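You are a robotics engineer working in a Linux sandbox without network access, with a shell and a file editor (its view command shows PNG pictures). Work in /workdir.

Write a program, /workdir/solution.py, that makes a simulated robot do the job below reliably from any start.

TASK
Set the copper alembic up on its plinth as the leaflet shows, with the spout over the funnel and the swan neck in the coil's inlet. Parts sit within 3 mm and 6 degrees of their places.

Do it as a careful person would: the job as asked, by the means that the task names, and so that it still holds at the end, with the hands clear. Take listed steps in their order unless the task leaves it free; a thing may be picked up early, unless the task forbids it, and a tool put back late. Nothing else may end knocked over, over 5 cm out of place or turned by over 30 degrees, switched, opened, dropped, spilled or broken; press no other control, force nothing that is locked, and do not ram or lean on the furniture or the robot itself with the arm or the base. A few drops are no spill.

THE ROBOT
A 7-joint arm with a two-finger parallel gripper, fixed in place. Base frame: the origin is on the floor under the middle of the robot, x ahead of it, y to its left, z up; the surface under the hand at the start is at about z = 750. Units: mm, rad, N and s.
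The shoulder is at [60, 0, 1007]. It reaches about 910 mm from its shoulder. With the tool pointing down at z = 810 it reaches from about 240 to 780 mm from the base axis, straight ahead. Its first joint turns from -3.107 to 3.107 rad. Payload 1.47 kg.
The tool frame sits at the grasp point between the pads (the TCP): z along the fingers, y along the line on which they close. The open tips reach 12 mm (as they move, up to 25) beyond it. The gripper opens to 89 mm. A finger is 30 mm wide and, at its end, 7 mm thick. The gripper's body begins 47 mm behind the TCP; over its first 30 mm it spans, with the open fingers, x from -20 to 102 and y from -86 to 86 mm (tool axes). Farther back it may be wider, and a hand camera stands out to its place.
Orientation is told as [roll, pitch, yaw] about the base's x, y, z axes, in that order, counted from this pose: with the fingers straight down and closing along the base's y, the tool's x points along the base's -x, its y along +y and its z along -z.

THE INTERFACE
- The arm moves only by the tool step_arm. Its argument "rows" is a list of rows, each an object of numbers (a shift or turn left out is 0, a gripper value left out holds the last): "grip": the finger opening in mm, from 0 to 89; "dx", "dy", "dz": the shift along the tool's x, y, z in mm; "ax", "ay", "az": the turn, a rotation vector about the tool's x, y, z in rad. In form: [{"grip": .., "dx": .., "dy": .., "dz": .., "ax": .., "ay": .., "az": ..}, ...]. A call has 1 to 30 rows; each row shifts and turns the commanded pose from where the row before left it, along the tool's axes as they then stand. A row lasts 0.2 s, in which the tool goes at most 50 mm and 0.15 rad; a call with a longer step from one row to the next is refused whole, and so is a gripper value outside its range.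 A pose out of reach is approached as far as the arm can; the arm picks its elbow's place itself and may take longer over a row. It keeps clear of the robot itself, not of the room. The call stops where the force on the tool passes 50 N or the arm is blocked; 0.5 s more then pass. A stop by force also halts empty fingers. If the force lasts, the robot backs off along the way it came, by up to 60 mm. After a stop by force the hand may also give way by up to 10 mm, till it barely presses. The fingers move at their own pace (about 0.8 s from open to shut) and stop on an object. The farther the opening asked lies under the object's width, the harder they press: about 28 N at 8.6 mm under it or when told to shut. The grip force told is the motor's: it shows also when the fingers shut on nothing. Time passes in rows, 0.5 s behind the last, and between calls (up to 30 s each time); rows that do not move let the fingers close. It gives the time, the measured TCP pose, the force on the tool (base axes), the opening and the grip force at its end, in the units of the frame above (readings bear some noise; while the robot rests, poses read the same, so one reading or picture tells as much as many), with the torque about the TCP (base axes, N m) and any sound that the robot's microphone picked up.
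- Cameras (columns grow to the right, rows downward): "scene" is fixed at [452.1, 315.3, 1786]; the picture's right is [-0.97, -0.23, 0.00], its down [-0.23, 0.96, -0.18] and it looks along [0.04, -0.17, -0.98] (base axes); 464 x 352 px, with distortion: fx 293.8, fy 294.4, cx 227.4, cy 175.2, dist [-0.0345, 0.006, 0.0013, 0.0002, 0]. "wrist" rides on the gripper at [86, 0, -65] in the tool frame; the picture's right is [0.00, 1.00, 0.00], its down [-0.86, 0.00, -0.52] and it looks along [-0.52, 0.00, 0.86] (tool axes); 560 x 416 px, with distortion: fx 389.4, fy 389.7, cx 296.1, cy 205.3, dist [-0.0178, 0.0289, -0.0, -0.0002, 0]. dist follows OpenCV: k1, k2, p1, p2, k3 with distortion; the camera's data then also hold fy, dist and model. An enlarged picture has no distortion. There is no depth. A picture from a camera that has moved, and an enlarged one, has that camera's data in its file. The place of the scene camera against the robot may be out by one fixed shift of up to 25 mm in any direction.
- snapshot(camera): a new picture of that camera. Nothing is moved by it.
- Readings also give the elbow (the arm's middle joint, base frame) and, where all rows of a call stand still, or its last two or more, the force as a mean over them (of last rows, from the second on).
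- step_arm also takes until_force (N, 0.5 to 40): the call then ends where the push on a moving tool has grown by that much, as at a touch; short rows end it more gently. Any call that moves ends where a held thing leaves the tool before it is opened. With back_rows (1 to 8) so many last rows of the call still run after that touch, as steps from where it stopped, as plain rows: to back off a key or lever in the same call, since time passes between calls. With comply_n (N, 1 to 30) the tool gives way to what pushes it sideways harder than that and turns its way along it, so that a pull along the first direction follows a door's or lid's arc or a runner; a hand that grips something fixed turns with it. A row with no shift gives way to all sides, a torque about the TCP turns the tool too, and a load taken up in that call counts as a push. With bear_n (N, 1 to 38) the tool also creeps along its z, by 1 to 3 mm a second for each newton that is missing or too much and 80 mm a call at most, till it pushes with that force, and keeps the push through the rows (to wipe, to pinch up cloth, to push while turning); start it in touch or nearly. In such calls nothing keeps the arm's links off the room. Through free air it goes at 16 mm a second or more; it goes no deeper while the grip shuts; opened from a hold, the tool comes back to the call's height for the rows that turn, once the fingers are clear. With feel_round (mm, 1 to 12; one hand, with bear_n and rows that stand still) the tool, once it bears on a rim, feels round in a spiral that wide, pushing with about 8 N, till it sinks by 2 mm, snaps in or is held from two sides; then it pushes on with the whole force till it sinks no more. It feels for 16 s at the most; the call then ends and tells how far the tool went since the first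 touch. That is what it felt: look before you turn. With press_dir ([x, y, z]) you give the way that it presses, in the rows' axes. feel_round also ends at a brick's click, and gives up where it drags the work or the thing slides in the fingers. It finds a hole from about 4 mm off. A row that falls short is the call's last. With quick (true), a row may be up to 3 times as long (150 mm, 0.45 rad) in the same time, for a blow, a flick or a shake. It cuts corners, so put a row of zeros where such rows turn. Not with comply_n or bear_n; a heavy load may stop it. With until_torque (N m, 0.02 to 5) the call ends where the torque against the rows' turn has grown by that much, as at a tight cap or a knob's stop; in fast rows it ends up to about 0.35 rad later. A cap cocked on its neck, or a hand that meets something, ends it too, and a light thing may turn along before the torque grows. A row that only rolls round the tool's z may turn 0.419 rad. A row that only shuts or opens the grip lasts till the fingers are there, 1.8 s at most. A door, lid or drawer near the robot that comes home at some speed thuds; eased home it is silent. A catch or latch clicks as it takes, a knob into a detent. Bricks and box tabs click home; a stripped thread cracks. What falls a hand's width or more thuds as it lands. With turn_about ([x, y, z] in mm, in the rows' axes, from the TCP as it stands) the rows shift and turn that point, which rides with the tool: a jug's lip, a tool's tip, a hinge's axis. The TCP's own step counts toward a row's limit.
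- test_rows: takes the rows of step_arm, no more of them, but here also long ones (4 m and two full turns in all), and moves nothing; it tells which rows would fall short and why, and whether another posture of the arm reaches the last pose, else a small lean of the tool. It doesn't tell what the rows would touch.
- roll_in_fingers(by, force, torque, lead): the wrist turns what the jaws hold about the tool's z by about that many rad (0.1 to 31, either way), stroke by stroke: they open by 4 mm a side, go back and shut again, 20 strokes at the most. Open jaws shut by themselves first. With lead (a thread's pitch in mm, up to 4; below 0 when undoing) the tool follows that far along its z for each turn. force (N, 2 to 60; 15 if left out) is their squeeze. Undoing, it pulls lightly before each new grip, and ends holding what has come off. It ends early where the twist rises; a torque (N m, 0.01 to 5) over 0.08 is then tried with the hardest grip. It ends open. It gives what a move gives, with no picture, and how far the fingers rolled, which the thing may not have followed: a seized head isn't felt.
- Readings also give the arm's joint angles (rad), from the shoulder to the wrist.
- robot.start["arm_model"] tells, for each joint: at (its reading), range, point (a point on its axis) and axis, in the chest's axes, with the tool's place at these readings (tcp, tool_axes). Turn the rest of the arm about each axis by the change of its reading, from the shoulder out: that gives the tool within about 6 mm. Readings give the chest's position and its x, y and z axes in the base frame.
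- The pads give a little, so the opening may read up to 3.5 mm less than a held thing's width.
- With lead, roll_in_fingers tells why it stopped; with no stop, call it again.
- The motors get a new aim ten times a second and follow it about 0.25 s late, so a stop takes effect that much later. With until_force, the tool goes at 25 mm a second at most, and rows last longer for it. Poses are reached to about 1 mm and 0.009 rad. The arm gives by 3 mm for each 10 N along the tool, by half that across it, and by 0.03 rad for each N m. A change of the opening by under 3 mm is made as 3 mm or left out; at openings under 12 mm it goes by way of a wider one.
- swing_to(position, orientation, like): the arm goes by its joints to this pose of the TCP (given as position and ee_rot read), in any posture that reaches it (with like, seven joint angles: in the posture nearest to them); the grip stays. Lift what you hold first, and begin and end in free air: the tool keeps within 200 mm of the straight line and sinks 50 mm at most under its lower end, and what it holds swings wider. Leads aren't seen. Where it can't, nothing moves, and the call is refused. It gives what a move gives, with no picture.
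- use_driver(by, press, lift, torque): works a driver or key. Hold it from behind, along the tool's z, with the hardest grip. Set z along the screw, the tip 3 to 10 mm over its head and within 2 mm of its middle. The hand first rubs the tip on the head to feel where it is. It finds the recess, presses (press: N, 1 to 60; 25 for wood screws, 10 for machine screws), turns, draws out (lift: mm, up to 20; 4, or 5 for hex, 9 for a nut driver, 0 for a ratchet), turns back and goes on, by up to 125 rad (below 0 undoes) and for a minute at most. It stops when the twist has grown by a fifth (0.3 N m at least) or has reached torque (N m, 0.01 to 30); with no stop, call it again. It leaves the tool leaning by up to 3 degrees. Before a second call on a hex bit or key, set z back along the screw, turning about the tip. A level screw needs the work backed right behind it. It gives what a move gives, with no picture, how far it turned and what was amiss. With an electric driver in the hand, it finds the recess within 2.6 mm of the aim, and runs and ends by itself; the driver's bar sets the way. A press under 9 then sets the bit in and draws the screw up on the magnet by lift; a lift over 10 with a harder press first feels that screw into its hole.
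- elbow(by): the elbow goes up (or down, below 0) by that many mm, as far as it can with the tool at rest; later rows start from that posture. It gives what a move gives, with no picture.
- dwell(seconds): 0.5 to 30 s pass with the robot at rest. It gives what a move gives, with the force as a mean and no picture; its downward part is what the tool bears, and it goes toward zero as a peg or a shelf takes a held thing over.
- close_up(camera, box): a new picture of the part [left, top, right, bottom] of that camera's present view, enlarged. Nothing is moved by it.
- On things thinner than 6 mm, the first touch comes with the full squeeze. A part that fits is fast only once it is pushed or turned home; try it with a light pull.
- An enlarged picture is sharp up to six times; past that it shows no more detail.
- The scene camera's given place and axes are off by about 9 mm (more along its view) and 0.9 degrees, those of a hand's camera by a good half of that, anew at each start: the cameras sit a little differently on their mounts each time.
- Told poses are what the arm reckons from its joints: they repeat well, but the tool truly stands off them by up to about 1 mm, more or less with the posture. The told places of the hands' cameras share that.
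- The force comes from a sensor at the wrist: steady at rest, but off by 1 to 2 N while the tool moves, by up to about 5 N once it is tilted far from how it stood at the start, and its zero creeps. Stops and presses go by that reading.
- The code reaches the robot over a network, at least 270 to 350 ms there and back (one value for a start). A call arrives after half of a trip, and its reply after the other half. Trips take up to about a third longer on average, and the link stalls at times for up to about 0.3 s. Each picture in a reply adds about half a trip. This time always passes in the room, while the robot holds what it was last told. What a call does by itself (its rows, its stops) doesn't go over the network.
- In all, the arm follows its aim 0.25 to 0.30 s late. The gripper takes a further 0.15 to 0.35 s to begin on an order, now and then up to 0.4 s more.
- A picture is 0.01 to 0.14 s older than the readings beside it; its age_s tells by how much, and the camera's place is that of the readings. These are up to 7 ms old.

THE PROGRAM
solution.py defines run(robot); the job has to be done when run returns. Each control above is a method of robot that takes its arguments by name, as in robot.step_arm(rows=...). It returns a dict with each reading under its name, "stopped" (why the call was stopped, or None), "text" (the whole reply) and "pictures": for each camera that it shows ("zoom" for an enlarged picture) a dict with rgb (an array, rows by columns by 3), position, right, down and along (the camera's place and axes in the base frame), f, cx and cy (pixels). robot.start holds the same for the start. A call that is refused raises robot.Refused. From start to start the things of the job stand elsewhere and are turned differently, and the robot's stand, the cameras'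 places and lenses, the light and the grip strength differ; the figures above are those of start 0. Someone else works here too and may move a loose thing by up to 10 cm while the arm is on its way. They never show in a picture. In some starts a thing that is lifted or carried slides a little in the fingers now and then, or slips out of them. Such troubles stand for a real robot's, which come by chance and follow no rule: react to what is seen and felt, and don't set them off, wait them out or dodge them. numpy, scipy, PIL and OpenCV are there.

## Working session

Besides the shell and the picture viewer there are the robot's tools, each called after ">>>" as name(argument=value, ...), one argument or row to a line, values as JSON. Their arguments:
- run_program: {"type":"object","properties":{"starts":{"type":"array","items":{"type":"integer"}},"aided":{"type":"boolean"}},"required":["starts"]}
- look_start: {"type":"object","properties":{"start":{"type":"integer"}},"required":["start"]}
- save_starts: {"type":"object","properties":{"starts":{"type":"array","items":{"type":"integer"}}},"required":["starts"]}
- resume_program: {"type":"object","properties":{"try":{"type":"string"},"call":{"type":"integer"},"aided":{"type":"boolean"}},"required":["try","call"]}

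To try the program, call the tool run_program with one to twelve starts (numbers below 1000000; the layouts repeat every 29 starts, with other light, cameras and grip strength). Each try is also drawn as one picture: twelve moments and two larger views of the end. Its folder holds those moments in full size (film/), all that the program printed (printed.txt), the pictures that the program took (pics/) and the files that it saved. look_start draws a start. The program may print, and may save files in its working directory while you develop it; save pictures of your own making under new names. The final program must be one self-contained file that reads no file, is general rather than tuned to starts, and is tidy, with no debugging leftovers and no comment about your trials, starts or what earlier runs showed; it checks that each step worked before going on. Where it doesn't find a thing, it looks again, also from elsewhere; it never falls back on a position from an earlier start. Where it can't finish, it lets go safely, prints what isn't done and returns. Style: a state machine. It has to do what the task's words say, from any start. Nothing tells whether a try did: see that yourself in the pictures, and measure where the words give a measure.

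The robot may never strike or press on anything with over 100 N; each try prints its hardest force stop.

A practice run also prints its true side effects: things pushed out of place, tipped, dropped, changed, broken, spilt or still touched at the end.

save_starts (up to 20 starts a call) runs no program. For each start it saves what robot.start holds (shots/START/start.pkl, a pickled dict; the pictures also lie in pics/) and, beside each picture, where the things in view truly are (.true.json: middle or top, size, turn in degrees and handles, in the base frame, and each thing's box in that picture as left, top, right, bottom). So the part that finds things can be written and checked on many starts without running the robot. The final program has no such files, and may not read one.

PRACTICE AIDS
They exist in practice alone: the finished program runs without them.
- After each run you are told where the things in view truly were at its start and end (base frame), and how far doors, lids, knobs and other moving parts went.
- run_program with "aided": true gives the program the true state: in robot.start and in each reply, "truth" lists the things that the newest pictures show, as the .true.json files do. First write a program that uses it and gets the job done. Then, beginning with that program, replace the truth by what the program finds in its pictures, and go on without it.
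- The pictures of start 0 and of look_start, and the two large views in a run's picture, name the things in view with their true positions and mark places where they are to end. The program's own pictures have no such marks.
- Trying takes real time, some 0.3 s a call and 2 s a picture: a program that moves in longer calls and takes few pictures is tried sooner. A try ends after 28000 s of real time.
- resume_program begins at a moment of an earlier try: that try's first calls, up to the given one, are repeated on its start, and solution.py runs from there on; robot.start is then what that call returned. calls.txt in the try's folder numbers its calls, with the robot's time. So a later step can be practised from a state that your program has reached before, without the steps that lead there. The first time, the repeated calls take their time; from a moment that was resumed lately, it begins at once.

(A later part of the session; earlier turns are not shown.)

```bash
cd /workdir && cat src/a_geometry.py src/b_solids.py src/c_kit.py
```

```text
import copy
import itertools
from collections import Counter
from contextlib import suppress
from dataclasses import dataclass, replace
from functools import cache, cached_property

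import cv2
import numpy as np
from scipy.optimize import linear_sum_assignment
from scipy.sparse.csgraph import dijkstra
from scipy.spatial import cKDTree
from scipy.spatial.transform import Rotation


# ------------------------------------------------------------------ geometry
# A pose is a 4 x 4 matrix. Lengths are in mm, angles in rad.

X, Y, Z = np.eye(3)


def unit(v):
    v = np.asarray(v, float)
    return v / np.maximum(np.linalg.norm(v, axis=-1, keepdims=True), 1e-12)


def pose(place=(0, 0, 0), axes=np.eye(3)):
    matrix = np.eye(4)
    matrix[:3, :3], matrix[:3, 3] = axes, place
    return matrix


def shift(x, y, z):
    return pose((x, y, z))


def turn(vector, about=(0, 0, 0)):
    """The turn by a rotation vector about a point."""
    axes = cv2.Rodrigues(np.asarray(vector, float))[0]
    return pose(about - axes @ about, axes)


def spins(count, axis=Z, about=(0, 0, 0)):
    """Even steps of a full turn about an axis."""
    return np.array([turn(2 * np.pi * k / count * axis, about) for k in range(count)])


def inverse(p):
    return pose(-p[:3, :3].T @ p[:3, 3], p[:3, :3].T)


def apply(p, points):
    return np.asarray(points, float) @ p[:3, :3].T + p[:3, 3]


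def nudge(step, about=(0, 0, 0)):
    """The motion by three shifts and a rotation vector."""
    return pose(step[:3]) @ turn(step[3:6], about)


def turn_between(a, b):
    """The rotation vector, in outer axes, that takes pose a to pose b."""
    return Rotation.from_matrix(b[:3, :3] @ a[:3, :3].T).as_rotvec()


def angle_between(a, b):
    return float(np.arccos(np.clip(unit(a) @ unit(b), -1, 1)))


def aligning(a, b):
    """The shortest rotation vector that takes direction a to direction b."""
    axis = np.cross(a, b)
    if np.linalg.norm(axis) < 1e-9:
        axis = np.cross(a, X if abs(a[0]) < 0.9 else Y)
    return unit(axis) * angle_between(a, b)


def heading(angle):
    return np.array([np.cos(angle), np.sin(angle), 0.0])


def blend(a, b, share):
    axes = turn(share * turn_between(a, b))[:3, :3] @ a[:3, :3]
    return pose(a[:3, 3] + share * (b[:3, 3] - a[:3, 3]), axes)


def spaced(length, spacing):
    """Fractions that split a length into even pieces, at their middles."""
    count = max(1, round(length / spacing))
    return (np.arange(count) + 0.5) / count
# -------------------------------------------------------------------- solids
# Each solid tells its signed distance, points on its skin, and the edges that
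# an eye sees of it, as rows of point, tangent and weight.

OUTLINE, CREASE = 1.0, 0.5


def edge_rows(points, tangents, weight):
    rows = np.empty((len(points), 7))
    rows[:, :3], rows[:, 3:6], rows[:, 6] = points, tangents, weight
    return rows


class Lathe:
    """A solid of revolution; its (radius, height) profile runs anticlockwise."""

    CELL, BORDER = 0.2, 4.0

    def __init__(self, profile, colour, frame=np.eye(4), stripes=()):
        self.profile, self.colour = np.array(profile, float), colour
        self.frame, self.stripes = frame, stripes
        self.sides = np.roll(self.profile, -1, 0) - self.profile
        self.normals = unit(self.sides[:, ::-1] * (1, -1))

    @cached_property
    def table(self):
        low = np.array([0, self.profile[:, 1].min() - self.BORDER])
        high = self.profile.max(0) + self.BORDER
        grid = np.stack(np.meshgrid(*(np.arange(a, b, self.CELL) for a, b in zip(low, high)),
                                    indexing="ij"), -1)
        gap, inside = np.full(grid.shape[:2], np.inf), np.zeros(grid.shape[:2], bool)
        for start, side in zip(self.profile, self.sides):
            away = grid - start
            if start[0] > 0 or side[0] != 0:
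                share = np.clip(away @ side / (side @ side), 0, 1)
                gap = np.minimum(gap, np.linalg.norm(away - share[..., None] * side, axis=-1))
            if side[1] != 0:
                share = (away[..., 1] + 1e-6) / side[1]
                inside ^= (share >= 0) & (share < 1) & (away[..., 0] < share * side[0])
        return low, np.where(inside, -gap, gap).astype(np.float32)

    def distance(self, points):
        low, table = self.table
        local = apply(inverse(self.frame), points)
        r, z = np.hypot(local[..., 0], local[..., 1]) / self.CELL, (local[..., 2] - low[1]) / self.CELL
        i, j = np.minimum(r, table.shape[0] - 1), np.clip(z, 0, table.shape[1] - 1)
        return table[(i + 0.5).astype(int), (j + 0.5).astype(int)] + self.CELL * np.hypot(r - i, z - j)

    def skin(self, spacing):
        rings = [start + share * side for start, side in zip(self.profile, self.sides)
                 for share in spaced(np.linalg.norm(side), spacing) - spaced(np.linalg.norm(side), spacing)[0]]
        return apply(self.frame, np.vstack([self.circle(r, z, spacing)[0] for r, z in rings]))

    @staticmethod
    def circle(r, z, spacing):
        angle = 2 * np.pi * spaced(2 * np.pi * r, min(spacing, max(r / 2, 0.1)))
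        outward = np.c_[np.cos(angle), np.sin(angle), 0 * angle]
        return r * outward + z * Z, outward

    def edges(self, eye, spacing):
        eye = apply(inverse(self.frame), eye)
        reach, bearing, rows = np.hypot(*eye[:2]), np.arctan2(eye[1], eye[0]), []
        for k, ((r, z), side, normal) in enumerate(zip(self.profile, self.sides, self.normals)):
            before = self.normals[k - 1]
            if r > 0:
                points, outward = self.circle(r, z, spacing)
                across, up = outward @ eye - r, eye[2] - z
                faces = [n[0] * across + n[1] * up > 0 for n in (before, normal)]
                convex = before[0] * normal[1] > before[1] * normal[0]
                weight = np.where(faces[0] != faces[1], OUTLINE * convex,
                                  CREASE * (faces[0] & (before @ normal < 0.75)))
                rows.append(edge_rows(points, outward[:, [1, 0, 2]] * (-1, 1, 0), weight))
            if normal[0] > 0.05:
                cosine = (r - normal[1] * (eye[2] - z) / normal[0]) / max(reach, 1e-6)
                if abs(cosine) < 1:
                    along = (r, z) + spaced(np.linalg.norm(side), spacing)[:, None] * side
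                    for sign in (-1, 1):
                        basis = np.array([heading(bearing + sign * np.arccos(cosine)), Z])
                        weight = OUTLINE * min(1, np.linalg.norm(side) / spacing)
                        rows.append(edge_rows(along @ basis, unit(side) @ basis, weight))
        for r, z in self.stripes:
            points, outward = self.circle(r, z, spacing)
            rows.append(edge_rows(points, outward[:, [1, 0, 2]] * (-1, 1, 0), OUTLINE * (outward @ eye > r)))
        rows = np.vstack(rows)
        return edge_rows(apply(self.frame, rows[:, :3]), rows[:, 3:6] @ self.frame[:3, :3].T, rows[:, 6])


class Tube:
    """A round pipe along a chain of points."""

    CELL = 0.7

    def __init__(self, path, radius, colour):
        self.path, self.radius, self.colour = np.array(path, float), radius, colour

    def stations(self, spacing):
        sides = np.diff(self.path, axis=0)
        marks = np.r_[0, np.cumsum(np.linalg.norm(sides, axis=1))]
        at = spaced(marks[-1], spacing) * marks[-1]
        k = np.searchsorted(marks, at) - 1
        return self.path[k] + (at - marks[k])[:, None] * unit(sides)[k], unit(sides)[k]

    @cached_property
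    def table(self):
        low, high = self.path.min(0) - self.radius - 3, self.path.max(0) + self.radius + 3
        grid = np.stack(np.meshgrid(*(np.arange(a, b, self.CELL) for a, b in zip(low, high)),
                                    indexing="ij"), -1)
        return low, (cKDTree(self.stations(1.0)[0]).query(grid)[0] - self.radius).astype(np.float32)

    def distance(self, points):
        low, table = self.table
        cell = (points - low) / self.CELL
        kept = np.clip(cell, 0, np.array(table.shape) - 1)
        i, j, k = np.moveaxis((kept + 0.5).astype(int), -1, 0)
        return table[i, j, k] + 0.3 + self.CELL * np.linalg.norm(cell - kept, axis=-1)

    def skin(self, spacing):
        centres, along = self.stations(spacing)
        u = unit(np.cross(along, (0.3, 0.9, 0.2)))
        v = np.cross(along, u)
        return np.vstack([centres + self.radius * (np.cos(a) * u + np.sin(a) * v)
                          for a in np.arange(6) * np.pi / 3])

    def edges(self, eye, spacing):
        centres, along = self.stations(spacing)
        aside = self.radius * unit(np.cross(along, eye - centres))
        return np.vstack([edge_rows(centres + sign * aside, along, OUTLINE) for sign in (-1, 1)])


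class Box:
    """A block between two corners."""

    def __init__(self, low, high, colour=None, frame=np.eye(4)):
        self.half, self.colour = np.abs(np.subtract(high, low)) / 2, colour
        self.frame = frame @ pose(np.add(low, high) / 2)

    def distance(self, points):
        out = np.abs(apply(inverse(self.frame), points)) - self.half
        a, b, c = np.moveaxis(out, -1, 0)
        return (np.sqrt(np.maximum(a, 0) ** 2 + np.maximum(b, 0) ** 2 + np.maximum(c, 0) ** 2)
                + np.minimum(np.maximum(np.maximum(a, b), c), 0))

    def skin(self, spacing):
        ticks = [np.linspace(-h, h, int(np.ceil(2 * h / spacing)) + 1) for h in self.half]
        grid = np.stack(np.meshgrid(*ticks), -1).reshape(-1, 3)
        return apply(self.frame, grid[(np.abs(grid) > self.half - 1e-6).any(1)])

    def edges(self, eye, spacing):
        eye, rows = apply(inverse(self.frame), eye), []
        for k, a, b in itertools.product(range(3), (-1, 1), (-1, 1)):
            i, j = (k + 1) % 3, (k + 2) % 3
            seen = int(a * eye[i] > self.half[i]) + int(b * eye[j] > self.half[j])
            if seen:
                shares = spaced(2 * self.half[k], spacing)
                points = np.tile(self.half, (len(shares), 1))
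                points[:, i] *= a
                points[:, j] *= b
                points[:, k] *= 2 * shares - 1
                rows.append(edge_rows(apply(self.frame, points), self.frame[:3, k],
                                      OUTLINE if seen == 1 else CREASE))
        return np.vstack(rows) if rows else np.empty((0, 7))


class Shape:
    """A rigid union of solids."""

    def __init__(self, *solids, halo=-0.3, grain=4.0):
        self.solids, self.halo, self.grain = solids, halo, grain

    @cached_property
    def skin(self):
        return np.vstack([solid.skin(self.grain) for solid in self.solids])

    @cached_property
    def fine_skin(self):
        return np.vstack([solid.skin(0.6 * self.grain) for solid in self.solids])

    @cached_property
    def middle(self):
        return (self.skin.min(0) + self.skin.max(0)) / 2

    @cached_property
    def radius(self):
        return np.linalg.norm(self.skin - self.middle, axis=1).max()

    def distance(self, points):
        return np.min([solid.distance(points) for solid in self.solids], axis=0)

    def hides(self, points, eye):
        """Which points lie behind the shape, grown by its halo, seen from the eye."""
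        rays = unit(eye - points)
        nearest = np.einsum("ij,ij->i", self.middle - points, rays)
        chord = (self.radius + self.halo) ** 2 - ((self.middle - points) ** 2).sum(1) + nearest ** 2
        chord = np.sqrt(np.maximum(chord, 0))
        at = np.maximum(nearest - chord, 0.6)
        end = np.minimum(nearest + chord, np.linalg.norm(eye - points, axis=1))
        hidden, live = np.zeros(len(points), bool), np.flatnonzero(at < end)
        ahead = 0.9 * np.arange(6)
        while len(live):
            gap = self.distance(points[live, None] + (at[live, None] + ahead)[..., None] * rays[live, None])
            hidden[live] = (gap < self.halo).any(1)
            at[live] += ahead[-1] + np.maximum(0.9, 0.7 * (gap[:, -1] - self.halo))
            live = live[~hidden[live] & (at[live] < end[live])]
        return hidden

    def edges(self, eye, spacing):
        rows = np.vstack([solid.edges(eye, spacing) for solid in self.solids])
        rows = rows[rows[:, 6] > 0]
        rows = rows[self.distance(rows[:, :3]) > -0.4]
        return rows[~self.hides(rows[:, :3], eye)]
# ------------------------------------------------------------------- the kit
# A part's frame has its origin in the middle of its foot and z up its axis.
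# The plinth's frame lies in its top: x runs from the still towards the phial,
# y away from the front. All sizes are those of the kit itself.

COPPER, BRASS, IRON, STEEL, AMBER, WALNUT, BEECH, PAPER, MAT, TABLE = range(10)
MAT_Z, TABLE_Z = -14.0, -23.0
STILL_X, COOLER_X, PHIAL_X = -90.0, 50.0, 108.0
ROUND = 24


def hoop(inner, outer, low, high):
    return [(inner, low), (outer, low), (outer, high), (inner, high)]


def holder(x, y, bore, radius, height):
    return Lathe([(0, 0), (radius, 0), (radius, height), (bore, height), (bore, 1), (0, 1)],
                 BEECH, shift(x, y, MAT_Z))


WORM = np.array([*(21.56 * heading(k * np.pi / 8) + (6.15 + 0.471 * k) * Z for k in range(81)),
                 (19.15, 8.1, 42.9), (7.8, 8.3, 48.8), (0.8, 1, 48.2), (0, 0, 52)])
POSTS = [Box((26.25, -4, 12), (28.75, 4, 40), IRON, turned) for turned in spins(6)]
DIAL = shift(0, 0, 31) @ turn(np.pi / 2 * X)
PLINTH = Shape(
    Box((-139.6, -49.6, MAT_Z + 1), (139.6, 49.6, -1), WALNUT),
    *(Lathe(hoop(bore, bore + 2.8, 0, height), BRASS, shift(x, 0, 0)) for x, bore, height in (
        (STILL_X, 20.8, 4.9), (STILL_X, 29.7, 5.85), (COOLER_X, 20.8, 5.85), (PHIAL_X, 16.75, 5.8))))
HOLDERS = Shape(holder(104.5, -160, 5.0, 11, 15.7), holder(300, -45, 2.95, 9, 15.7),
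                holder(180, 75, 6.5, 12, 55.8), holder(320, 75, 5.5, 11.5, 11.6))
BOARD = Shape(Box((-370, -215, TABLE_Z), (370, 120, MAT_Z), BEECH), grain=40.0)
MAT_SHEET = Shape(Box((-361.5, -206.5, MAT_Z - 0.1), (361.5, 111.5, MAT_Z), MAT), grain=40.0)
LEAFLET = Shape(Box((-210, -1, 0), (210, 1, 323), PAPER, turn(-0.61 * X)), grain=12.0)
BENCH = Shape(Box((-640, -600, TABLE_Z), (-435, -127, 132)), grain=10.0)
UNSEEN = Shape(Box((-450, -300, 0), (450, 300, 75)),
               Box((-150, 0, 0), (450, 1, 340), frame=shift(0, 125, TABLE_Z) @ turn(-0.6 * X)), grain=30.0)


@dataclass
class Grip:
    """Where the pads take a part: a line of contact and the width across it."""
    middle: tuple
    half: float
    width: float
    line: tuple = (0, 0, 1)
    across: tuple = None
    cost: float = 0.0


@dataclass
class Part:
    """A part and its seat on the plinth.

    sink is how deep it fits into what bears it, and covers how much of the
    way down before that leads over another part. It looks the same at folds
    even turns about its axis, and mark is what best shows its turn. holder
    lists its seats in its holder on the board; stands tells whether it stands
    safely without one.
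    """
    name: str
    shape: Shape
    grips: list
    seat: np.ndarray
    sink: float
    bearers: tuple = ()
    covers: float = 0.0
    folds: int = ROUND
    mark: Shape = None
    flat: bool = False
    stands: bool = True
    holder: np.ndarray = ()

    def alike(self, place):
        """The poses in which the part looks just as it does in this one."""
        return place @ spins(self.folds)

    @property
    def colours(self):
        colours = {solid.colour for solid in self.shape.solids}
        return sorted(colours | {PAPER} if AMBER in colours else colours)


PARTS = {part.name: part for part in (
    Part("burner", Shape(Lathe(
        [(0, 0), (18.3, 0), (19.9, 1.3), (19.9, 20), (7, 27), (7, 34), (3, 34), (2.5, 41), (0, 41)], BRASS)),
        [Grip((0, 0, 13.5), 6.5, 40)], shift(STILL_X, 0, 0), 5),
    Part("stove ring", Shape(
        Lathe([(25.9, 0), (28.2, 0), (28.95, 0.9), (28.95, 11.9), (25.9, 11.9)], IRON),
        Lathe(hoop(25.9, 28.95, 40.25, 51.7), IRON), *POSTS),
        [Grip((0, 0, 46), 6, 58)], shift(STILL_X, 0, 0), 6, covers=35, folds=6, mark=Shape(*POSTS)),
    Part("boiler", Shape(Lathe(
        [(0, 0), (23.8, 0), (25.4, 1.3), (25.4, 4.9), (32.7, 4.9), (39.8, 12.7), (42.5, 24), (41.1, 36.4),
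         (33.1, 46.8), (23.95, 53.1), (23.95, 65), (24.95, 66), (23.95, 67), (21.3, 67), (21.3, 52), (0, 52)],
        COPPER)),
        [Grip((0, 0, 61), 6, 49)], shift(STILL_X, 0, 47), 5, ("stove ring",)),
    Part("column", Shape(Lathe(
        [(18.3, 0), (20.2, 0), (20.2, 7.7), (24.97, 7.7), (24.97, 10.5), (23.97, 11.6), (23.97, 46),
         (24.97, 46.9), (23.97, 47.9), (21.3, 47.9), (21.3, 10), (18.3, 10)], COPPER)),
        [Grip((0, 0, 37), 11, 49)], shift(STILL_X, 0, 106), 8, ("boiler",)),
    Part("sieve", Shape(Lathe(
        [(0, 0), (19.6, 0), (20.65, 1.2), (20.65, 2.95), (2.95, 2.95), (2.95, 42), (6, 42), (6, 53), (4, 55),
         (0, 55)], STEEL)),
        [Grip((0, 0, 47.5), 5.5, 12)], shift(STILL_X, 0, 116), 38, ("column",)),
    Part("helmet", Shape(Lathe(
        [(17, 0), (19.8, 0), (20.7, 1), (20.7, 6.8), (23.9, 6.8), (27.9, 14.3), (28.95, 23.3), (25, 34.8),
         (15.85, 44), (9.45, 51), (9, 60), (6.05, 60), (6.05, 42), (17, 25)], COPPER)),
        [Grip((0, 0, 56), 4, 18, cost=0.3), Grip((0, 0, 22), 6, 57)], shift(STILL_X, 0, 147), 7, ("column",),
        covers=17),
    Part("pedestal", Shape(Lathe(
        [(0, 0), (19, 0), (19.9, 1), (19.9, 7), (6.85, 13), (6.85, 72), (24.85, 78), (24.85, 85.7),
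         (20.6, 85.7), (20.6, 81), (0, 81)], IRON)),
        [Grip((0, 0, 82), 4, 50), Grip((0, 0, 50), 15, 14, cost=0.3)], shift(COOLER_X, 0, 0), 6),
    Part("phial", Shape(Lathe(
        [(0, 0), (14.4, 0), (16, 1.3), (16, 32), (8.47, 37.8), (8.47, 51.5), (8, 52), (5.3, 52), (5.3, 35),
         (0, 35)], AMBER, stripes=[(16, 8.8), (16, 27.9)])),
        [Grip((0, 0, 24), 8, 32), Grip((0, 0, 45.5), 6, 17, cost=0.2)], shift(PHIAL_X, 0, 0), 6),
    Part("funnel", Shape(Lathe(
        [(0, 0), (3, 0), (4.48, 2.2), (4.48, 12), (8, 12), (8, 14), (7, 14), (16, 26), (16, 34), (14.4, 34),
         (14.4, 27), (4, 14.5), (0, 14.5)], STEEL)),
        [Grip((0, 0, 30), 4, 32)], shift(PHIAL_X, 0, 40), 12, ("phial",),
        stands=False, holder=[shift(104.5, -160, MAT_Z + 4)]),
    Part("bucket", Shape(
        Lathe([(0, 0), (18.8, 0), (20.1, 1), (20.1, 5.1), (27.85, 5.1), (27.85, 60.2), (28.75, 61), (27.85, 62),
               (25.2, 62), (25.2, 8), (0, 8)], COPPER),
        Tube([(27, 0, 21.8), (52, 0, 20), (56, 0, 18.5), (58, 0, 14), (58, 0, 5)], 2.75, BRASS)),
        [Grip((0, 0, 51), 11, 56)], shift(COOLER_X, 0, 81), 5, ("pedestal",), folds=1),
    Part("coil", Shape(
        Lathe([(18.3, 0), (23.1, 0), (24.3, 0.9), (24.3, 3), (18.3, 3)], COPPER),
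        Lathe([(0, 51.4), (4.2, 51.4), (7.96, 58.5), (7.96, 73.5), (7.4, 74), (5.5, 74), (5.5, 62), (0, 62)],
              BRASS),
        Tube(WORM, 2.85, COPPER)),
        [Grip((0, 0, 67), 7, 16)], shift(COOLER_X, 0, 89), 54, ("bucket",), folds=1,
        mark=Shape(Tube(WORM[80:84], 2.85, COPPER))),
    Part("swan neck", Shape(
        Lathe([(0, 46), (4, 46), (5.4, 48), (5.4, 56), (9, 56), (9, 79.8), (3.4, 79.8), (3.4, 65), (0, 65)], BRASS),
        Tube([(8, 0, 68), (50, 0, 79.7), (100, 0, 68), (132.3, 0, 49), (140, 0, 36.6), (140, 0, 0)], 3.8, COPPER)),
        [Grip((68, 0, 75.5), 14, 7.6, line=(50, 0, -11.7))], shift(STILL_X, 0, 151), 12, ("helmet", "coil"),
        folds=1, flat=True, stands=False, holder=[shift(180, 75, MAT_Z)]),
    Part("thermometer", Shape(
        Lathe([(0, 0), (1.4, 0), (2.48, 1.9), (2.48, 13), (5, 13), (5, 19), (0, 19)], STEEL),
        Lathe([(0, -6), (13.96, -6), (13.96, 6), (13, 6), (13, 6.3), (0, 6.3)], STEEL, DIAL)),
        [Grip((0, 0, 31), 6, 28, line=(0, 1, 0), across=(1, 0, 0)), Grip((0, 0, 33), 10, 12, across=(0, 1, 0))],
        shift(STILL_X, 0, 218), 13,
        ("swan neck",), folds=1, flat=True, stands=False, holder=shift(300, -45, MAT_Z + 3) @ spins(18)),
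)}
```

```bash
cd /workdir && cat src/d_fitting.py src/e_robot.py src/f_space.py src/g_arm.py
```

```text
# -------------------------------------------------------------- edge fitting


class View:
    """A picture without distortion and the pose of its camera."""

    def __init__(self, picture, mount=np.eye(4)):
        self.f, self.centre = picture["f"], np.array([picture["cx"], picture["cy"]])
        self.rgb = picture["rgb"]
        if "dist" in picture:
            told = np.array([[self.f, 0, self.centre[0]], [0, picture["fy"], self.centre[1]], [0, 0, 1]])
            ideal = told.copy()
            ideal[1, 1] = self.f
            maps = cv2.initUndistortRectifyMap(told, np.array(picture["dist"], float), None, ideal,
                                               self.rgb.shape[1::-1], cv2.CV_32FC1)
            self.rgb = cv2.remap(self.rgb, *maps, cv2.INTER_CUBIC, borderMode=cv2.BORDER_REPLICATE)
        axes = Rotation.from_matrix(np.c_[picture["right"], picture["down"], picture["along"]])
        self.told = pose(picture["position"], axes.as_matrix())
        self.pose = self.told @ mount
        self.size = np.array(self.rgb.shape[1::-1])
        self.screens = []

    @cached_property
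    def tones(self):
        return cv2.GaussianBlur(np.sqrt(self.rgb.astype(np.float32) + 12), (0, 0), 0.8)

    def pixels(self, local):
        return self.centre + self.f * local[..., :2] / np.maximum(local[..., 2:], 1e-3)

    def project(self, points):
        return self.pixels(apply(inverse(self.pose), points))

    def covers(self, pixels, border=2):
        return ((pixels > border) & (pixels < self.size - 1 - border)).all(-1)

    def rays(self, pixels):
        flat = (np.asarray(pixels, float) - self.centre) / self.f
        return np.concatenate([flat, np.ones_like(flat[..., :1])], -1) @ self.pose[:3, :3].T

    def screened(self, points, others=()):
        """Which points the hand or the given (shape, pose) pairs hide."""
        hidden = np.zeros(len(points), bool)
        for shape, place in [*((s, self.pose @ p) for s, p in self.screens), *others]:
            back, live = inverse(place), ~hidden
            hidden[live] = shape.hides(apply(back, points[live]), apply(back, self.pose[:3, 3]))
        return hidden


def sample(image, pixels):
    pixels = pixels.astype(np.float32)
    return cv2.remap(image, pixels[..., 0], pixels[..., 1], cv2.INTER_LINEAR,
                     borderMode=cv2.BORDER_REPLICATE)


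def visible_edges(view, shape, place, spacing, others=()):
    rows = shape.edges(apply(inverse(place), view.pose[:3, 3]), spacing)
    rows = rows[view.covers(view.project(apply(place, rows[:, :3])), 4)]
    return rows[~view.screened(apply(place, rows[:, :3]), others)]


def edginess(view, shape, place, slides):
    """How much of a shape's outline lies on edges of a picture, for each of some small slides."""
    rows, middle = visible_edges(view, shape, place, 2.5), apply(place, shape.middle)
    if not len(rows):
        return 0.0
    points = view.project(apply(place, rows[:, :3]))
    across = unit(view.project(apply(place, rows[:, :3] + 0.1 * rows[:, 3:6])) - points)[:, ::-1] * (1, -1)
    points = points + (view.project(middle + slides) - view.project(middle))[:, None]
    step = ((sample(view.tones, points + across) - sample(view.tones, points - across)) ** 2).sum(-1) / 4
    return step / (step + Match.FAINT ** 2) @ rows[:, 6] / rows[:, 6].sum()


class Match:
    """The picture's edges that lie within reach of a shape's edges."""

    PEAKS, FAINT = 5, 0.22

    def __init__(self, view, rows, relative, reach):
        self.view, self.points, self.weights = view, rows[:, :3], rows[:, 6]
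        local = apply(relative, self.points)
        self.origin = view.pixels(local)
        self.scale = view.f / np.median(local[:, 2])
        along = view.pixels(local + 0.1 * rows[:, 3:6] @ relative[:3, :3].T) - self.origin
        self.weights = self.weights * np.minimum(1, np.linalg.norm(along, axis=1) / (0.07 * self.scale))
        along = unit(along)
        self.across = along[:, ::-1] * (1, -1)
        span = int(np.ceil(reach * self.scale)) + 3
        steps = np.arange(-span, span + 1)
        line = self.origin[:, None] + steps[:, None] * self.across[:, None]
        strips = [sample(view.tones, line + k * along[:, None]) for k in (-1.5, 0, 1.5)]
        tones = sum(strips) / 3
        slope = np.linalg.norm(tones[:, 2:] - tones[:, :-2], axis=-1) / 2
        lengthwise = np.linalg.norm(strips[2] - strips[0], axis=-1)[:, 2:-2] / 3
        left, mid, right = slope[:, :-2], slope[:, 1:-1], slope[:, 2:]
        offsets = steps[2:-2] + 0.5 * (left - right) / np.minimum(left + right - 2 * mid, -1e-6)
        strength = np.maximum(mid - 1.5 * lengthwise, 0) ** 2
        strength = strength / (strength + self.FAINT ** 2)
        strength *= (mid > left) & (mid >= right) & view.covers(line[:, 2:-2])
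        best = np.argsort(-strength * np.exp(-0.5 * (steps[2:-2] / span) ** 2), axis=1)[:, :self.PEAKS]
        self.strength = np.take_along_axis(strength, best, 1)
        self.offsets = np.where(self.strength > 0, np.take_along_axis(offsets, best, 1), 0)

    def travel(self, relative):
        """How far each point has gone across its edge, in pixels."""
        return ((self.view.pixels(apply(relative, self.points)) - self.origin) * self.across).sum(1)

    def pull(self, relative, blur):
        """Each point's wanted move in mm, its weight and its support."""
        miss = (self.offsets - self.travel(relative)[:, None]) / self.scale
        width = max(blur, 0.7 / self.scale)
        votes = self.strength * np.exp(-0.5 * (miss / width) ** 2)
        total = votes.sum(1)
        return ((votes * miss).sum(1) / (total + 1e-9), self.weights * total / (total + 0.3) / width ** 2,
                votes.max(1))


@dataclass
class Fit:
    values: np.ndarray
    support: float
    count: float
    spread: np.ndarray


def fit_edges(pairs, poses_of, leeway, blurs, spacing, others=()):
    """Find the values at which shapes best lie on the edges of pictures.

    pairs lists (view, shape); poses_of(values) gives a (camera pose, shape
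    pose) for each. leeway is each value's prior spread about zero, and blurs
    are the ever finer distances in mm over which edges attract.
    """
    leeway = np.asarray(leeway, float)
    values, normal = np.zeros(len(leeway)), np.diag(leeway ** -2.0)

    def relatives(v):
        return [inverse(camera) @ place for camera, place in poses_of(v)]

    for blur in blurs:
        matches = {}
        for k, ((view, shape), (camera, place)) in enumerate(zip(pairs, poses_of(values))):
            rows = visible_edges(view, shape, view.pose @ inverse(camera) @ place, spacing,
                                 [other for other in others if other[0] is not shape])
            if len(rows) > 5:
                matches[k] = Match(view, rows, inverse(camera) @ place, 3 * blur)
        if not matches:
            return Fit(values, 0.0, 0.0, leeway)
        now = relatives(values)
        moved = [relatives(values + 1e-4 * e) for e in np.eye(len(values))]
        slopes = {k: np.array([m.travel(r[k]) - m.travel(now[k]) for r in moved]).T / (1e-4 * m.scale)
                  for k, m in matches.items()}
        for _ in range(6):
            normal, force = np.diag(leeway ** -2.0), -values / leeway ** 2
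            for k, match in matches.items():
                miss, weight, _ = match.pull(now[k], blur)
                weighted = slopes[k].T * weight * spacing / 8
                normal += weighted @ slopes[k]
                force += weighted @ miss
            values = values + 1.4 * np.linalg.solve(normal, force)
            now = relatives(values)
    count = sum(m.weights.sum() for m in matches.values())
    support = sum(m.weights @ m.pull(now[k], blurs[-1])[2] for k, m in matches.items())
    return Fit(values, support / count, count * spacing, np.sqrt(np.diag(np.linalg.inv(normal))))


def fit_pose(views, shape, guess, leeway, blurs, spacing=1.5, others=(), about=None):
    """Refine a pose; leeway holds three shifts and three turns in outer axes, about the middle or a point."""
    about = apply(guess, shape.middle) if about is None else about

    def poses_of(values):
        place = nudge(values, about) @ guess
        return [(view.pose, place) for view in views]

    fit = fit_edges([(view, shape) for view in views], poses_of, leeway, blurs, spacing, others)
    return nudge(fit.values, about) @ guess, fit


def fit_group(views, things, about, others):
    """The small shift and level turn about a point that brings (shape, pose) pairs onto the pictures' edges."""
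    def motion(values):
        return nudge([*values[:3], 0, 0, values[3]], about)

    def poses_of(values):
        moved = motion(values)
        return [(view.pose, moved @ place) for view in views for _, place in things]

    fit = fit_edges([(view, shape) for view in views for shape, _ in things], poses_of, (1, 1, 0.6, 0.002),
                    (1.5, 0.8, 0.4), 2.0, others)
    return motion(fit.values), fit


def fit_spin(views, part, place):
    """Turn a part about its axis to where the pictures show its mark."""
    def tried(start):
        fit = fit_edges([(view, part.mark) for view in views],
                        lambda values: [(view.pose, start @ turn(values[0] * Z)) for view in views],
                        (0.15,), (1.5, 0.8, 0.5), 1.0, [(part.shape, start)])
        return fit.support * fit.count / (fit.count + 20), start @ turn(fit.values[0] * Z)

    return max(map(tried, place @ spins(ROUND)[:ROUND // part.folds]), key=lambda found: found[0])[1]


def facing(dial, eye):
    """The cosine of the angle between a dial's axis and the way to an eye."""
    return dial[:3, 2] @ unit(eye - dial[:3, 3])


def tick_contrast(view, dial):
    """How strongly the dial's sixteenths of a turn are marked on the side that a picture shows."""
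    angles, depth = np.linspace(-2.3, 2.3, 120), 6.2 * np.sign(facing(dial, view.pose[:3, 3]))
    rings = [np.c_[r * np.sin(angles), r * np.cos(angles), 0 * angles + depth] for r in (9.5, 10.5, 11.5)]
    tones = sample(view.tones, view.project(apply(dial, rings))).mean(-1)
    ripple = (tones / tones.mean() - 1) * np.hanning(len(angles))
    return np.abs(ripple @ np.exp(16j * angles)).max() / len(angles)
# ------------------------------------------------------- the hand and the arm

OPEN = 89.0
TOOL_AT_REST = np.diag([-1.0, 1.0, -1.0])
CAMERA = pose((86, 0, -65), np.array([[0, 1, 0], -unit((0.856, 0, 0.517)), unit((-0.517, 0, 0.856))]).T)
SHOULDER = np.array([60.0, 0.0, 1007.0])
UPPER_ARM, FOREARM, WRIST = (52.5, 293.0), (-77.5, 342.5), (76.0, 246.8)
ARM_RADIUS = 62.0


def fingertip(gap):
    """How far the tips stand beyond the TCP; the fingers swing on 55 mm links."""
    return np.sqrt(55 ** 2 - (gap / 2 - 9) ** 2) - 30


class Hand:
    """The gripper and its camera at one opening, as blocks in the tool's frame."""

    def __init__(self, gap):
        tip, pad = fingertip(gap), gap / 2
        self.blocks = np.array([
            [(-15, pad, tip - 38), (15, pad + 7, tip)],
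            [(-15, pad + 4, tip - 38), (15, pad + 13, tip - 19)],
            [(-18, pad + 3, tip - 58), (18, pad + 24, tip - 34)],
            [(-19, pad - 8, -80), (19, pad + 41, tip - 50)],
            [(-21, -52, -80), (21, 52, -47)],
            [(-50, -55, -160), (45, 55, -77)],
            [(66, -22, -100), (108, 22, -46)],
            [(30, -14, -150), (95, 14, -70)]], np.float32)
        corners = np.array(list(itertools.product((0, 1), repeat=3)))
        corners = self.blocks[:, corners, np.arange(3)].reshape(-1, 3)
        self.corners = np.r_[corners, corners * (1, -1, 1)]
        self.fingers = np.r_[self.blocks[:4], self.blocks[:4, ::-1] * (1, -1, 1)]
        self.fingers = np.stack([self.fingers.min(1) - 1.0, self.fingers.max(1) + 1.0])

    def hides(self, points, eye):
        """Which points lie behind the fingers, seen from the eye."""
        crossings = (self.fingers[:, :, None] - eye) / (points - eye + 1e-9)
        return (crossings.min(0).max(-1) < np.minimum(crossings.max(0).min(-1), 1)).any(0)

    def room(self, points):
        """The distance to the nearest of some points, up to 40 mm."""
        x, y, z = points.T
        near = (z > -200) & (z < 65) & (x > -90) & (x < 150) & (np.abs(y) < 125)
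        points = np.array([x[near], np.abs(y[near]), z[near]], np.float32)[:, None]
        out = np.maximum(self.blocks[:, 0].T[..., None] - points, points - self.blocks[:, 1].T[..., None])
        return float(np.sqrt((np.maximum(out, 0) ** 2).sum(0).min(initial=1600)))


@cache
def hand(gap):
    return Hand(gap)


def solve_arm(tools):
    """Joint angles with the elbow up for tool poses, the room left to the limits, and the arm's joints."""
    tools = np.asarray(tools).reshape(-1, 4, 4)
    along, place = tools[:, :3, 2], tools[:, :3, 3] - SHOULDER
    upper, fore = np.hypot(*UPPER_ARM), np.hypot(*FOREARM)
    forearm = unit(unit(place * (1, 1, 0)) - 0.3 * Z)
    for _ in range(25):
        hinge = unit(np.cross(forearm, along))
        inward = np.cross(hinge, along)
        wrist = place - WRIST[1] * along + WRIST[0] * inward
        span, outward = np.linalg.norm(wrist, axis=1), unit(wrist * (1, 1, 0))
        bend = np.arccos(np.clip((span ** 2 - upper ** 2 - fore ** 2) / (2 * upper * fore), -1, 1))
        lean = np.arccos(wrist[:, 2] / span) - np.arctan2(fore * np.sin(bend), upper + fore * np.cos(bend))
        pitch = lean + bend - np.arctan2(*FOREARM)
        before = forearm
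        forearm = unit(0.3 * forearm + np.sin(pitch)[:, None] * outward + np.cos(pitch)[:, None] * Z)
    level = np.cross(Z, outward)
    shoulder = lean - np.arctan2(*UPPER_ARM)

    def dot(a, b):
        return (a * b).sum(1)

    joints = np.c_[np.arctan2(outward[:, 1], outward[:, 0]), shoulder, 0 * span, pitch - shoulder,
                   np.arctan2(-dot(hinge, np.cross(level, forearm)), dot(hinge, level)),
                   np.arccos(np.clip(dot(forearm, along), -1, 1)),
                   np.arctan2(-dot(tools[:, :3, 0], hinge), -dot(tools[:, :3, 0], inward))]
    room = np.min([(upper + fore - 6 - span) / 60, 3.0 - joints[:, 3], 1.9 - np.abs(joints[:, 4]),
                   joints[:, 5] - 0.3, 2.8 - joints[:, 5], 2.85 - np.abs(joints[:, 6]),
                   (np.hypot(*wrist[:, :2].T) - 130) / 100, 1 - 200 * np.linalg.norm(forearm - before, axis=1)],
                  axis=0)
    elbow = upper * (np.sin(lean)[:, None] * outward + np.cos(lean)[:, None] * Z)
    return joints, room, SHOULDER + np.stack([elbow, wrist, place - WRIST[1] * along, place - 170 * along], 1)


def tool_at(joints):
    """The tool's pose at joint angles as solve_arm gives them."""
    swivel, shoulder, _, elbow, roll, pitch, twist = joints
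    return (pose(SHOULDER) @ turn(swivel * Z) @ turn(shoulder * Y) @ shift(UPPER_ARM[0], 0, UPPER_ARM[1])
            @ turn(elbow * Y) @ shift(FOREARM[0], 0, FOREARM[1]) @ turn(roll * Z) @ turn(pitch * Y)
            @ shift(-WRIST[0], 0, WRIST[1]) @ turn((twist + np.pi) * Z))


def tool_of(reading):
    return pose(reading["position"], Rotation.from_euler("xyz", reading["ee_rot"]).as_matrix() @ TOOL_AT_REST)


def rows_along(poses):
    """The step_arm rows that lead through a chain of tool poses."""
    rows = []
    for a, b in itertools.pairwise(poses):
        step = inverse(a) @ b
        numbers = np.r_[step[:3, 3], turn_between(np.eye(4), step)]
        rows.append(dict(zip(("dx", "dy", "dz", "ax", "ay", "az"), map(float, numbers))))
    return rows
# ------------------------------------------------------- room and free routes

TRAVEL_ROOM = 22.0


def sweep(start, end):
    """Tool poses along a straight line between two sets of joint angles."""
    count = 2 + int(np.abs(end - start) @ (70, 70, 0, 50, 25, 25, 10))
    return [tool_at(joints) for joints in np.linspace(start, end, count)]


def strides(poses, shift_unit, turn_unit):
    """The way along a chain of poses, counted in shifts or turns, whichever is more."""
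    poses = np.array(poses)
    shifts = np.linalg.norm(np.diff(poses[:, :3, 3], axis=0), axis=1)
    turns = np.linalg.norm(np.diff(poses[:, :3, :3], axis=0), axis=(1, 2)) / np.sqrt(2)
    return np.r_[0, np.cumsum(np.maximum(shifts / shift_unit, turns / turn_unit) + 1e-9)]


def within(points, centre, radius):
    away = points - centre
    return points[np.einsum("ij,ij->i", away, away) < radius ** 2]


class Space:
    """The room that the table, the bench beside it, the board and the given (shape, pose) pairs leave."""

    def __init__(self, board, things):
        self.board, self.things = board, [*things, (BENCH, board)]
        self.rim = apply(board, BOARD.edges(1000 * Z, 2.5)[:, :3])
        self.cloud = np.vstack([self.rim, *(apply(place, shape.skin) for shape, place in self.things)])
        self.tall = self.cloud[self.cloud[:, 2] > board[2, 3] + 15][::5]

    def around(self, centre):
        """The same room, known more finely close to a point and not at all beyond the hand's span."""
        local = copy.copy(self)
        fine = np.vstack([self.rim, *(apply(place, shape.fine_skin) for shape, place in self.things)])
        local.cloud = np.r_[within(fine, centre, 55), within(self.cloud, centre, 120),
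                            within(self.cloud[::3], centre, 280)]
        return local

    def above_ground(self, points):
        local = apply(inverse(self.board), points)
        return np.minimum(BOARD.distance(local), local[..., 2] - TABLE_Z)

    def hand_room(self, tool, gap):
        return hand(gap).room(apply(inverse(tool), self.cloud))

    def line_room(self, start, end):
        share = np.clip((self.tall - start) @ (end - start) / ((end - start) @ (end - start)), 0, 1)
        return np.linalg.norm(self.tall - start - share[:, None] * (end - start), axis=1).min(initial=200)

    def arm_room(self, links):
        return min(self.above_ground(links).min(), *map(self.line_room, links, links[1:])) - ARM_RADIUS

    def load_room(self, shape, place):
        points = within(self.cloud, apply(place, shape.middle), shape.radius + 50)
        return min(shape.distance(apply(inverse(place), points)).min(initial=50),
                   self.above_ground(apply(place, shape.skin)).min())

    def room(self, tool, gap, load=None, links=None):
        """The least clearance of the robot and its load, a (shape, pose in the tool's frame) pair."""
        return min(self.hand_room(tool, gap), self.above_ground(apply(tool, hand(gap).corners)).min(),
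                   self.arm_room(solve_arm(tool)[2][0] if links is None else links),
                   self.load_room(load[0], tool @ load[1]) if load else np.inf)

    def route(self, start, goal, gap, load=None):
        """The shortest free chain of joint sweeps from one tool pose to another; empty if there is none."""
        ends = [(tool[:3, 3], self.room(tool, gap, load) - 2) for tool in (start, goal)]

        def length(a, b):
            leg = legs[a, b] = sweep(stops[a], stops[b])
            way, links, at = strides(leg, 1, 1 / 170), solve_arm(leg)[2], 0
            while at < way[-1]:
                k = np.searchsorted(way, at)
                need = min(TRAVEL_ROOM, *(room + 0.25 * np.linalg.norm(leg[k][:3, 3] - end) for end, room in ends))
                spare = self.room(leg[k], gap, load, links[k]) - need
                if spare < 0:
                    return np.inf
                at += spare + 0.5 * max(need, 8)
            return lengths[a, b]

        stops, legs = waypoints(start, goal), {}
        places = np.array([tool_at(joints)[:3, 3] for joints in stops])
        lengths = (40 + np.linalg.norm(places - places[:, None], axis=-1)
                   + 50 * np.linalg.norm(stops - stops[:, None], axis=-1))
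        return [legs[pair] for pair in shortest_way(lengths, length)]


def shortest_way(lengths, measure):
    """The pairs of nodes on the shortest way from node 0 to node 1; none if there is no way.

    lengths holds lower bounds, and measure(a, b) gives a true length.
    """
    measured = set()
    while True:
        before, chain = dijkstra(lengths, indices=0, return_predecessors=True)[1], [1]
        while chain[0] > 0:
            chain.insert(0, before[chain[0]])
        pairs = list(itertools.pairwise(chain)) if chain[0] == 0 else []
        doubtful = [pair for pair in pairs if pair not in measured]
        if not doubtful:
            return pairs
        measured.add(doubtful[0])
        lengths[doubtful[0]] = measure(*doubtful[0])


def waypoints(start, goal):
    """Joint angles of two tool poses, then of raised and drawn-in poses round them."""
    ends = solve_arm([start, goal])[0]
    between = tool_at(ends.mean(0))
    stops = list(ends)
    for tool, pulls in ((start, (0, 120)), (goal, (0, 120)), (between, (0, 200))):
        inward = -unit(tool[:3, 3] * (1, 1, 0))
        for lift, pull in itertools.product((0, 45, 110, 200, 330), pulls):
            joints, room, _ = solve_arm([pose(lift * Z + (pull + more) * inward) @ tool for more in range(0, 200, 25)])
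            if (lift or pull) and room.max() > 0:
                stops.append(joints[np.argmax(room > 0)])
    return np.array(stops)
# ------------------------------------------------------------------ the robot


class Setback(Exception):
    """A step did not go as planned."""


class NoWay(Setback):
    """The arm has no free way to a pose."""


class Arm:
    """The robot's controls, with the pose that it was last told and its camera's true seat."""

    def __init__(self, robot):
        self.robot, self.reading = robot, robot.start
        self.aim, self.opening = tool_of(robot.start), OPEN
        self.mount, self.camera_offsets = np.eye(4), []

    @property
    def gap(self):
        return self.reading["finger_gap"]

    def swing(self, tool):
        """Go by the joints to a pose, in the posture that solve_arm gives."""
        angles = Rotation.from_matrix(tool[:3, :3] @ TOOL_AT_REST).as_euler("xyz")
        self.reading = self.robot.swing_to(position=tool[:3, 3].tolist(), orientation=angles.tolist(),
                                           like=solve_arm(tool)[0][0].tolist())
        self.aim = tool_of(self.reading)

    def step(self, poses, **options):
        """Go through the poses, a row each; tell whether the last one was reached."""
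        rows = rows_along([self.aim, *poses])
        for first in range(0, len(rows), 30):
            self.reading = self.robot.step_arm(rows=rows[first:first + 30], **options)
            if self.reading["stopped"]:
                self.aim = tool_of(self.reading)
                return False
        self.aim = poses[-1]
        return True

    def follow(self, legs, stride=45.0):
        """Run along chains of poses, easing in and out of each."""
        poses = []
        for leg in legs:
            way = strides(leg, stride, 0.135)
            count = int(way[-1]) + 3
            speeds = np.minimum(1, np.minimum(np.arange(count) + 1, np.arange(count, 0, -1)) / 3)
            for at in np.interp(np.cumsum(speeds) / speeds.sum() * way[-1], way, np.arange(len(leg))):
                k = min(int(at), len(leg) - 2)
                poses.append(blend(leg[k], leg[k + 1], at - k))
        if not self.step(poses):
            raise Setback(f"the arm stopped: {self.reading['stopped']}")

    def glide(self, *tools, stride=15.0):
        """Move in straight lines."""
        self.follow(list(itertools.pairwise([self.aim, *tools])), stride)

    def feel(self, tool, force, stride=1.0):
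        """Move slowly to a pose; tell whether something was touched on the way."""
        count = int(np.linalg.norm(tool[:3, 3] - self.aim[:3, 3]) / stride) + 1
        return not self.step([blend(self.aim, tool, (k + 1) / count) for k in range(count)], until_force=force)

    def trim(self, tool):
        """Take up the play that leaves the tool beside a pose."""
        for _ in range(3):
            self.aim = tool_of(self.reading)
            if np.hypot(*(self.aim - tool)[:2, 3]) > 0.35:
                self.step([tool])

    def creep(self, tool, force):
        """Feel along a line in stages, each of which makes up for the drift of the last."""
        start, count = self.aim, int(np.linalg.norm((tool - self.aim)[:3, 3]) / 12) + 1
        for k in range(count):
            if self.feel(blend(start, tool, (k + 1) / count), force):
                return True
            self.aim = tool_of(self.reading)
        return False

    def grip(self, opening):
        if opening != self.opening:
            self.opening = opening
            self.reading = self.robot.step_arm(rows=[{"grip": float(opening)}])

    def view(self, picture):
        view = View(picture)
        view.told[:3, 3] -= np.mean(self.camera_offsets, axis=0)
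        view.pose = view.told @ self.mount
        view.screens = [(hand(round(self.gap)), inverse(CAMERA @ self.mount))]
        return view

    def look(self):
        """A picture from the hand; its camera's place also tells the tool's pose most steadily."""
        picture = self.robot.snapshot(camera="wrist")["pictures"]["wrist"]
        self.camera_offsets.append(picture["position"] - (tool_of(self.reading) @ CAMERA)[:3, 3])
        view = self.view(picture)
        self.aim = view.told @ inverse(CAMERA)
        return view


def vantages(target, distance, lean, roll):
    """Reachable tool poses whose camera looks at a point, the nearest to a wish first.

    The fingers lean away from the robot; without a roll the camera is on their far side.
    """
    bearing, wishes = np.arctan2(target[1], target[0]), []
    for more, aside, twist in itertools.product(np.arange(-4, 7) * 0.15, (0, -0.3, 0.3), (0, -0.4, 0.4, -0.8, 0.8)):
        tool = (turn(bearing * Z) @ turn(aside * X) @ turn((np.pi - lean - more) * Y)
                @ turn((np.pi + roll + twist) * Z))
        wishes.append((abs(more) + abs(aside) + 0.6 * abs(twist),
                       pose(target - apply(tool @ CAMERA, distance * Z)) @ tool))
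    tools = np.array([tool for _, tool in sorted(wishes, key=lambda wish: wish[0])])
    return tools[solve_arm(tools)[1] > 0.05]
```

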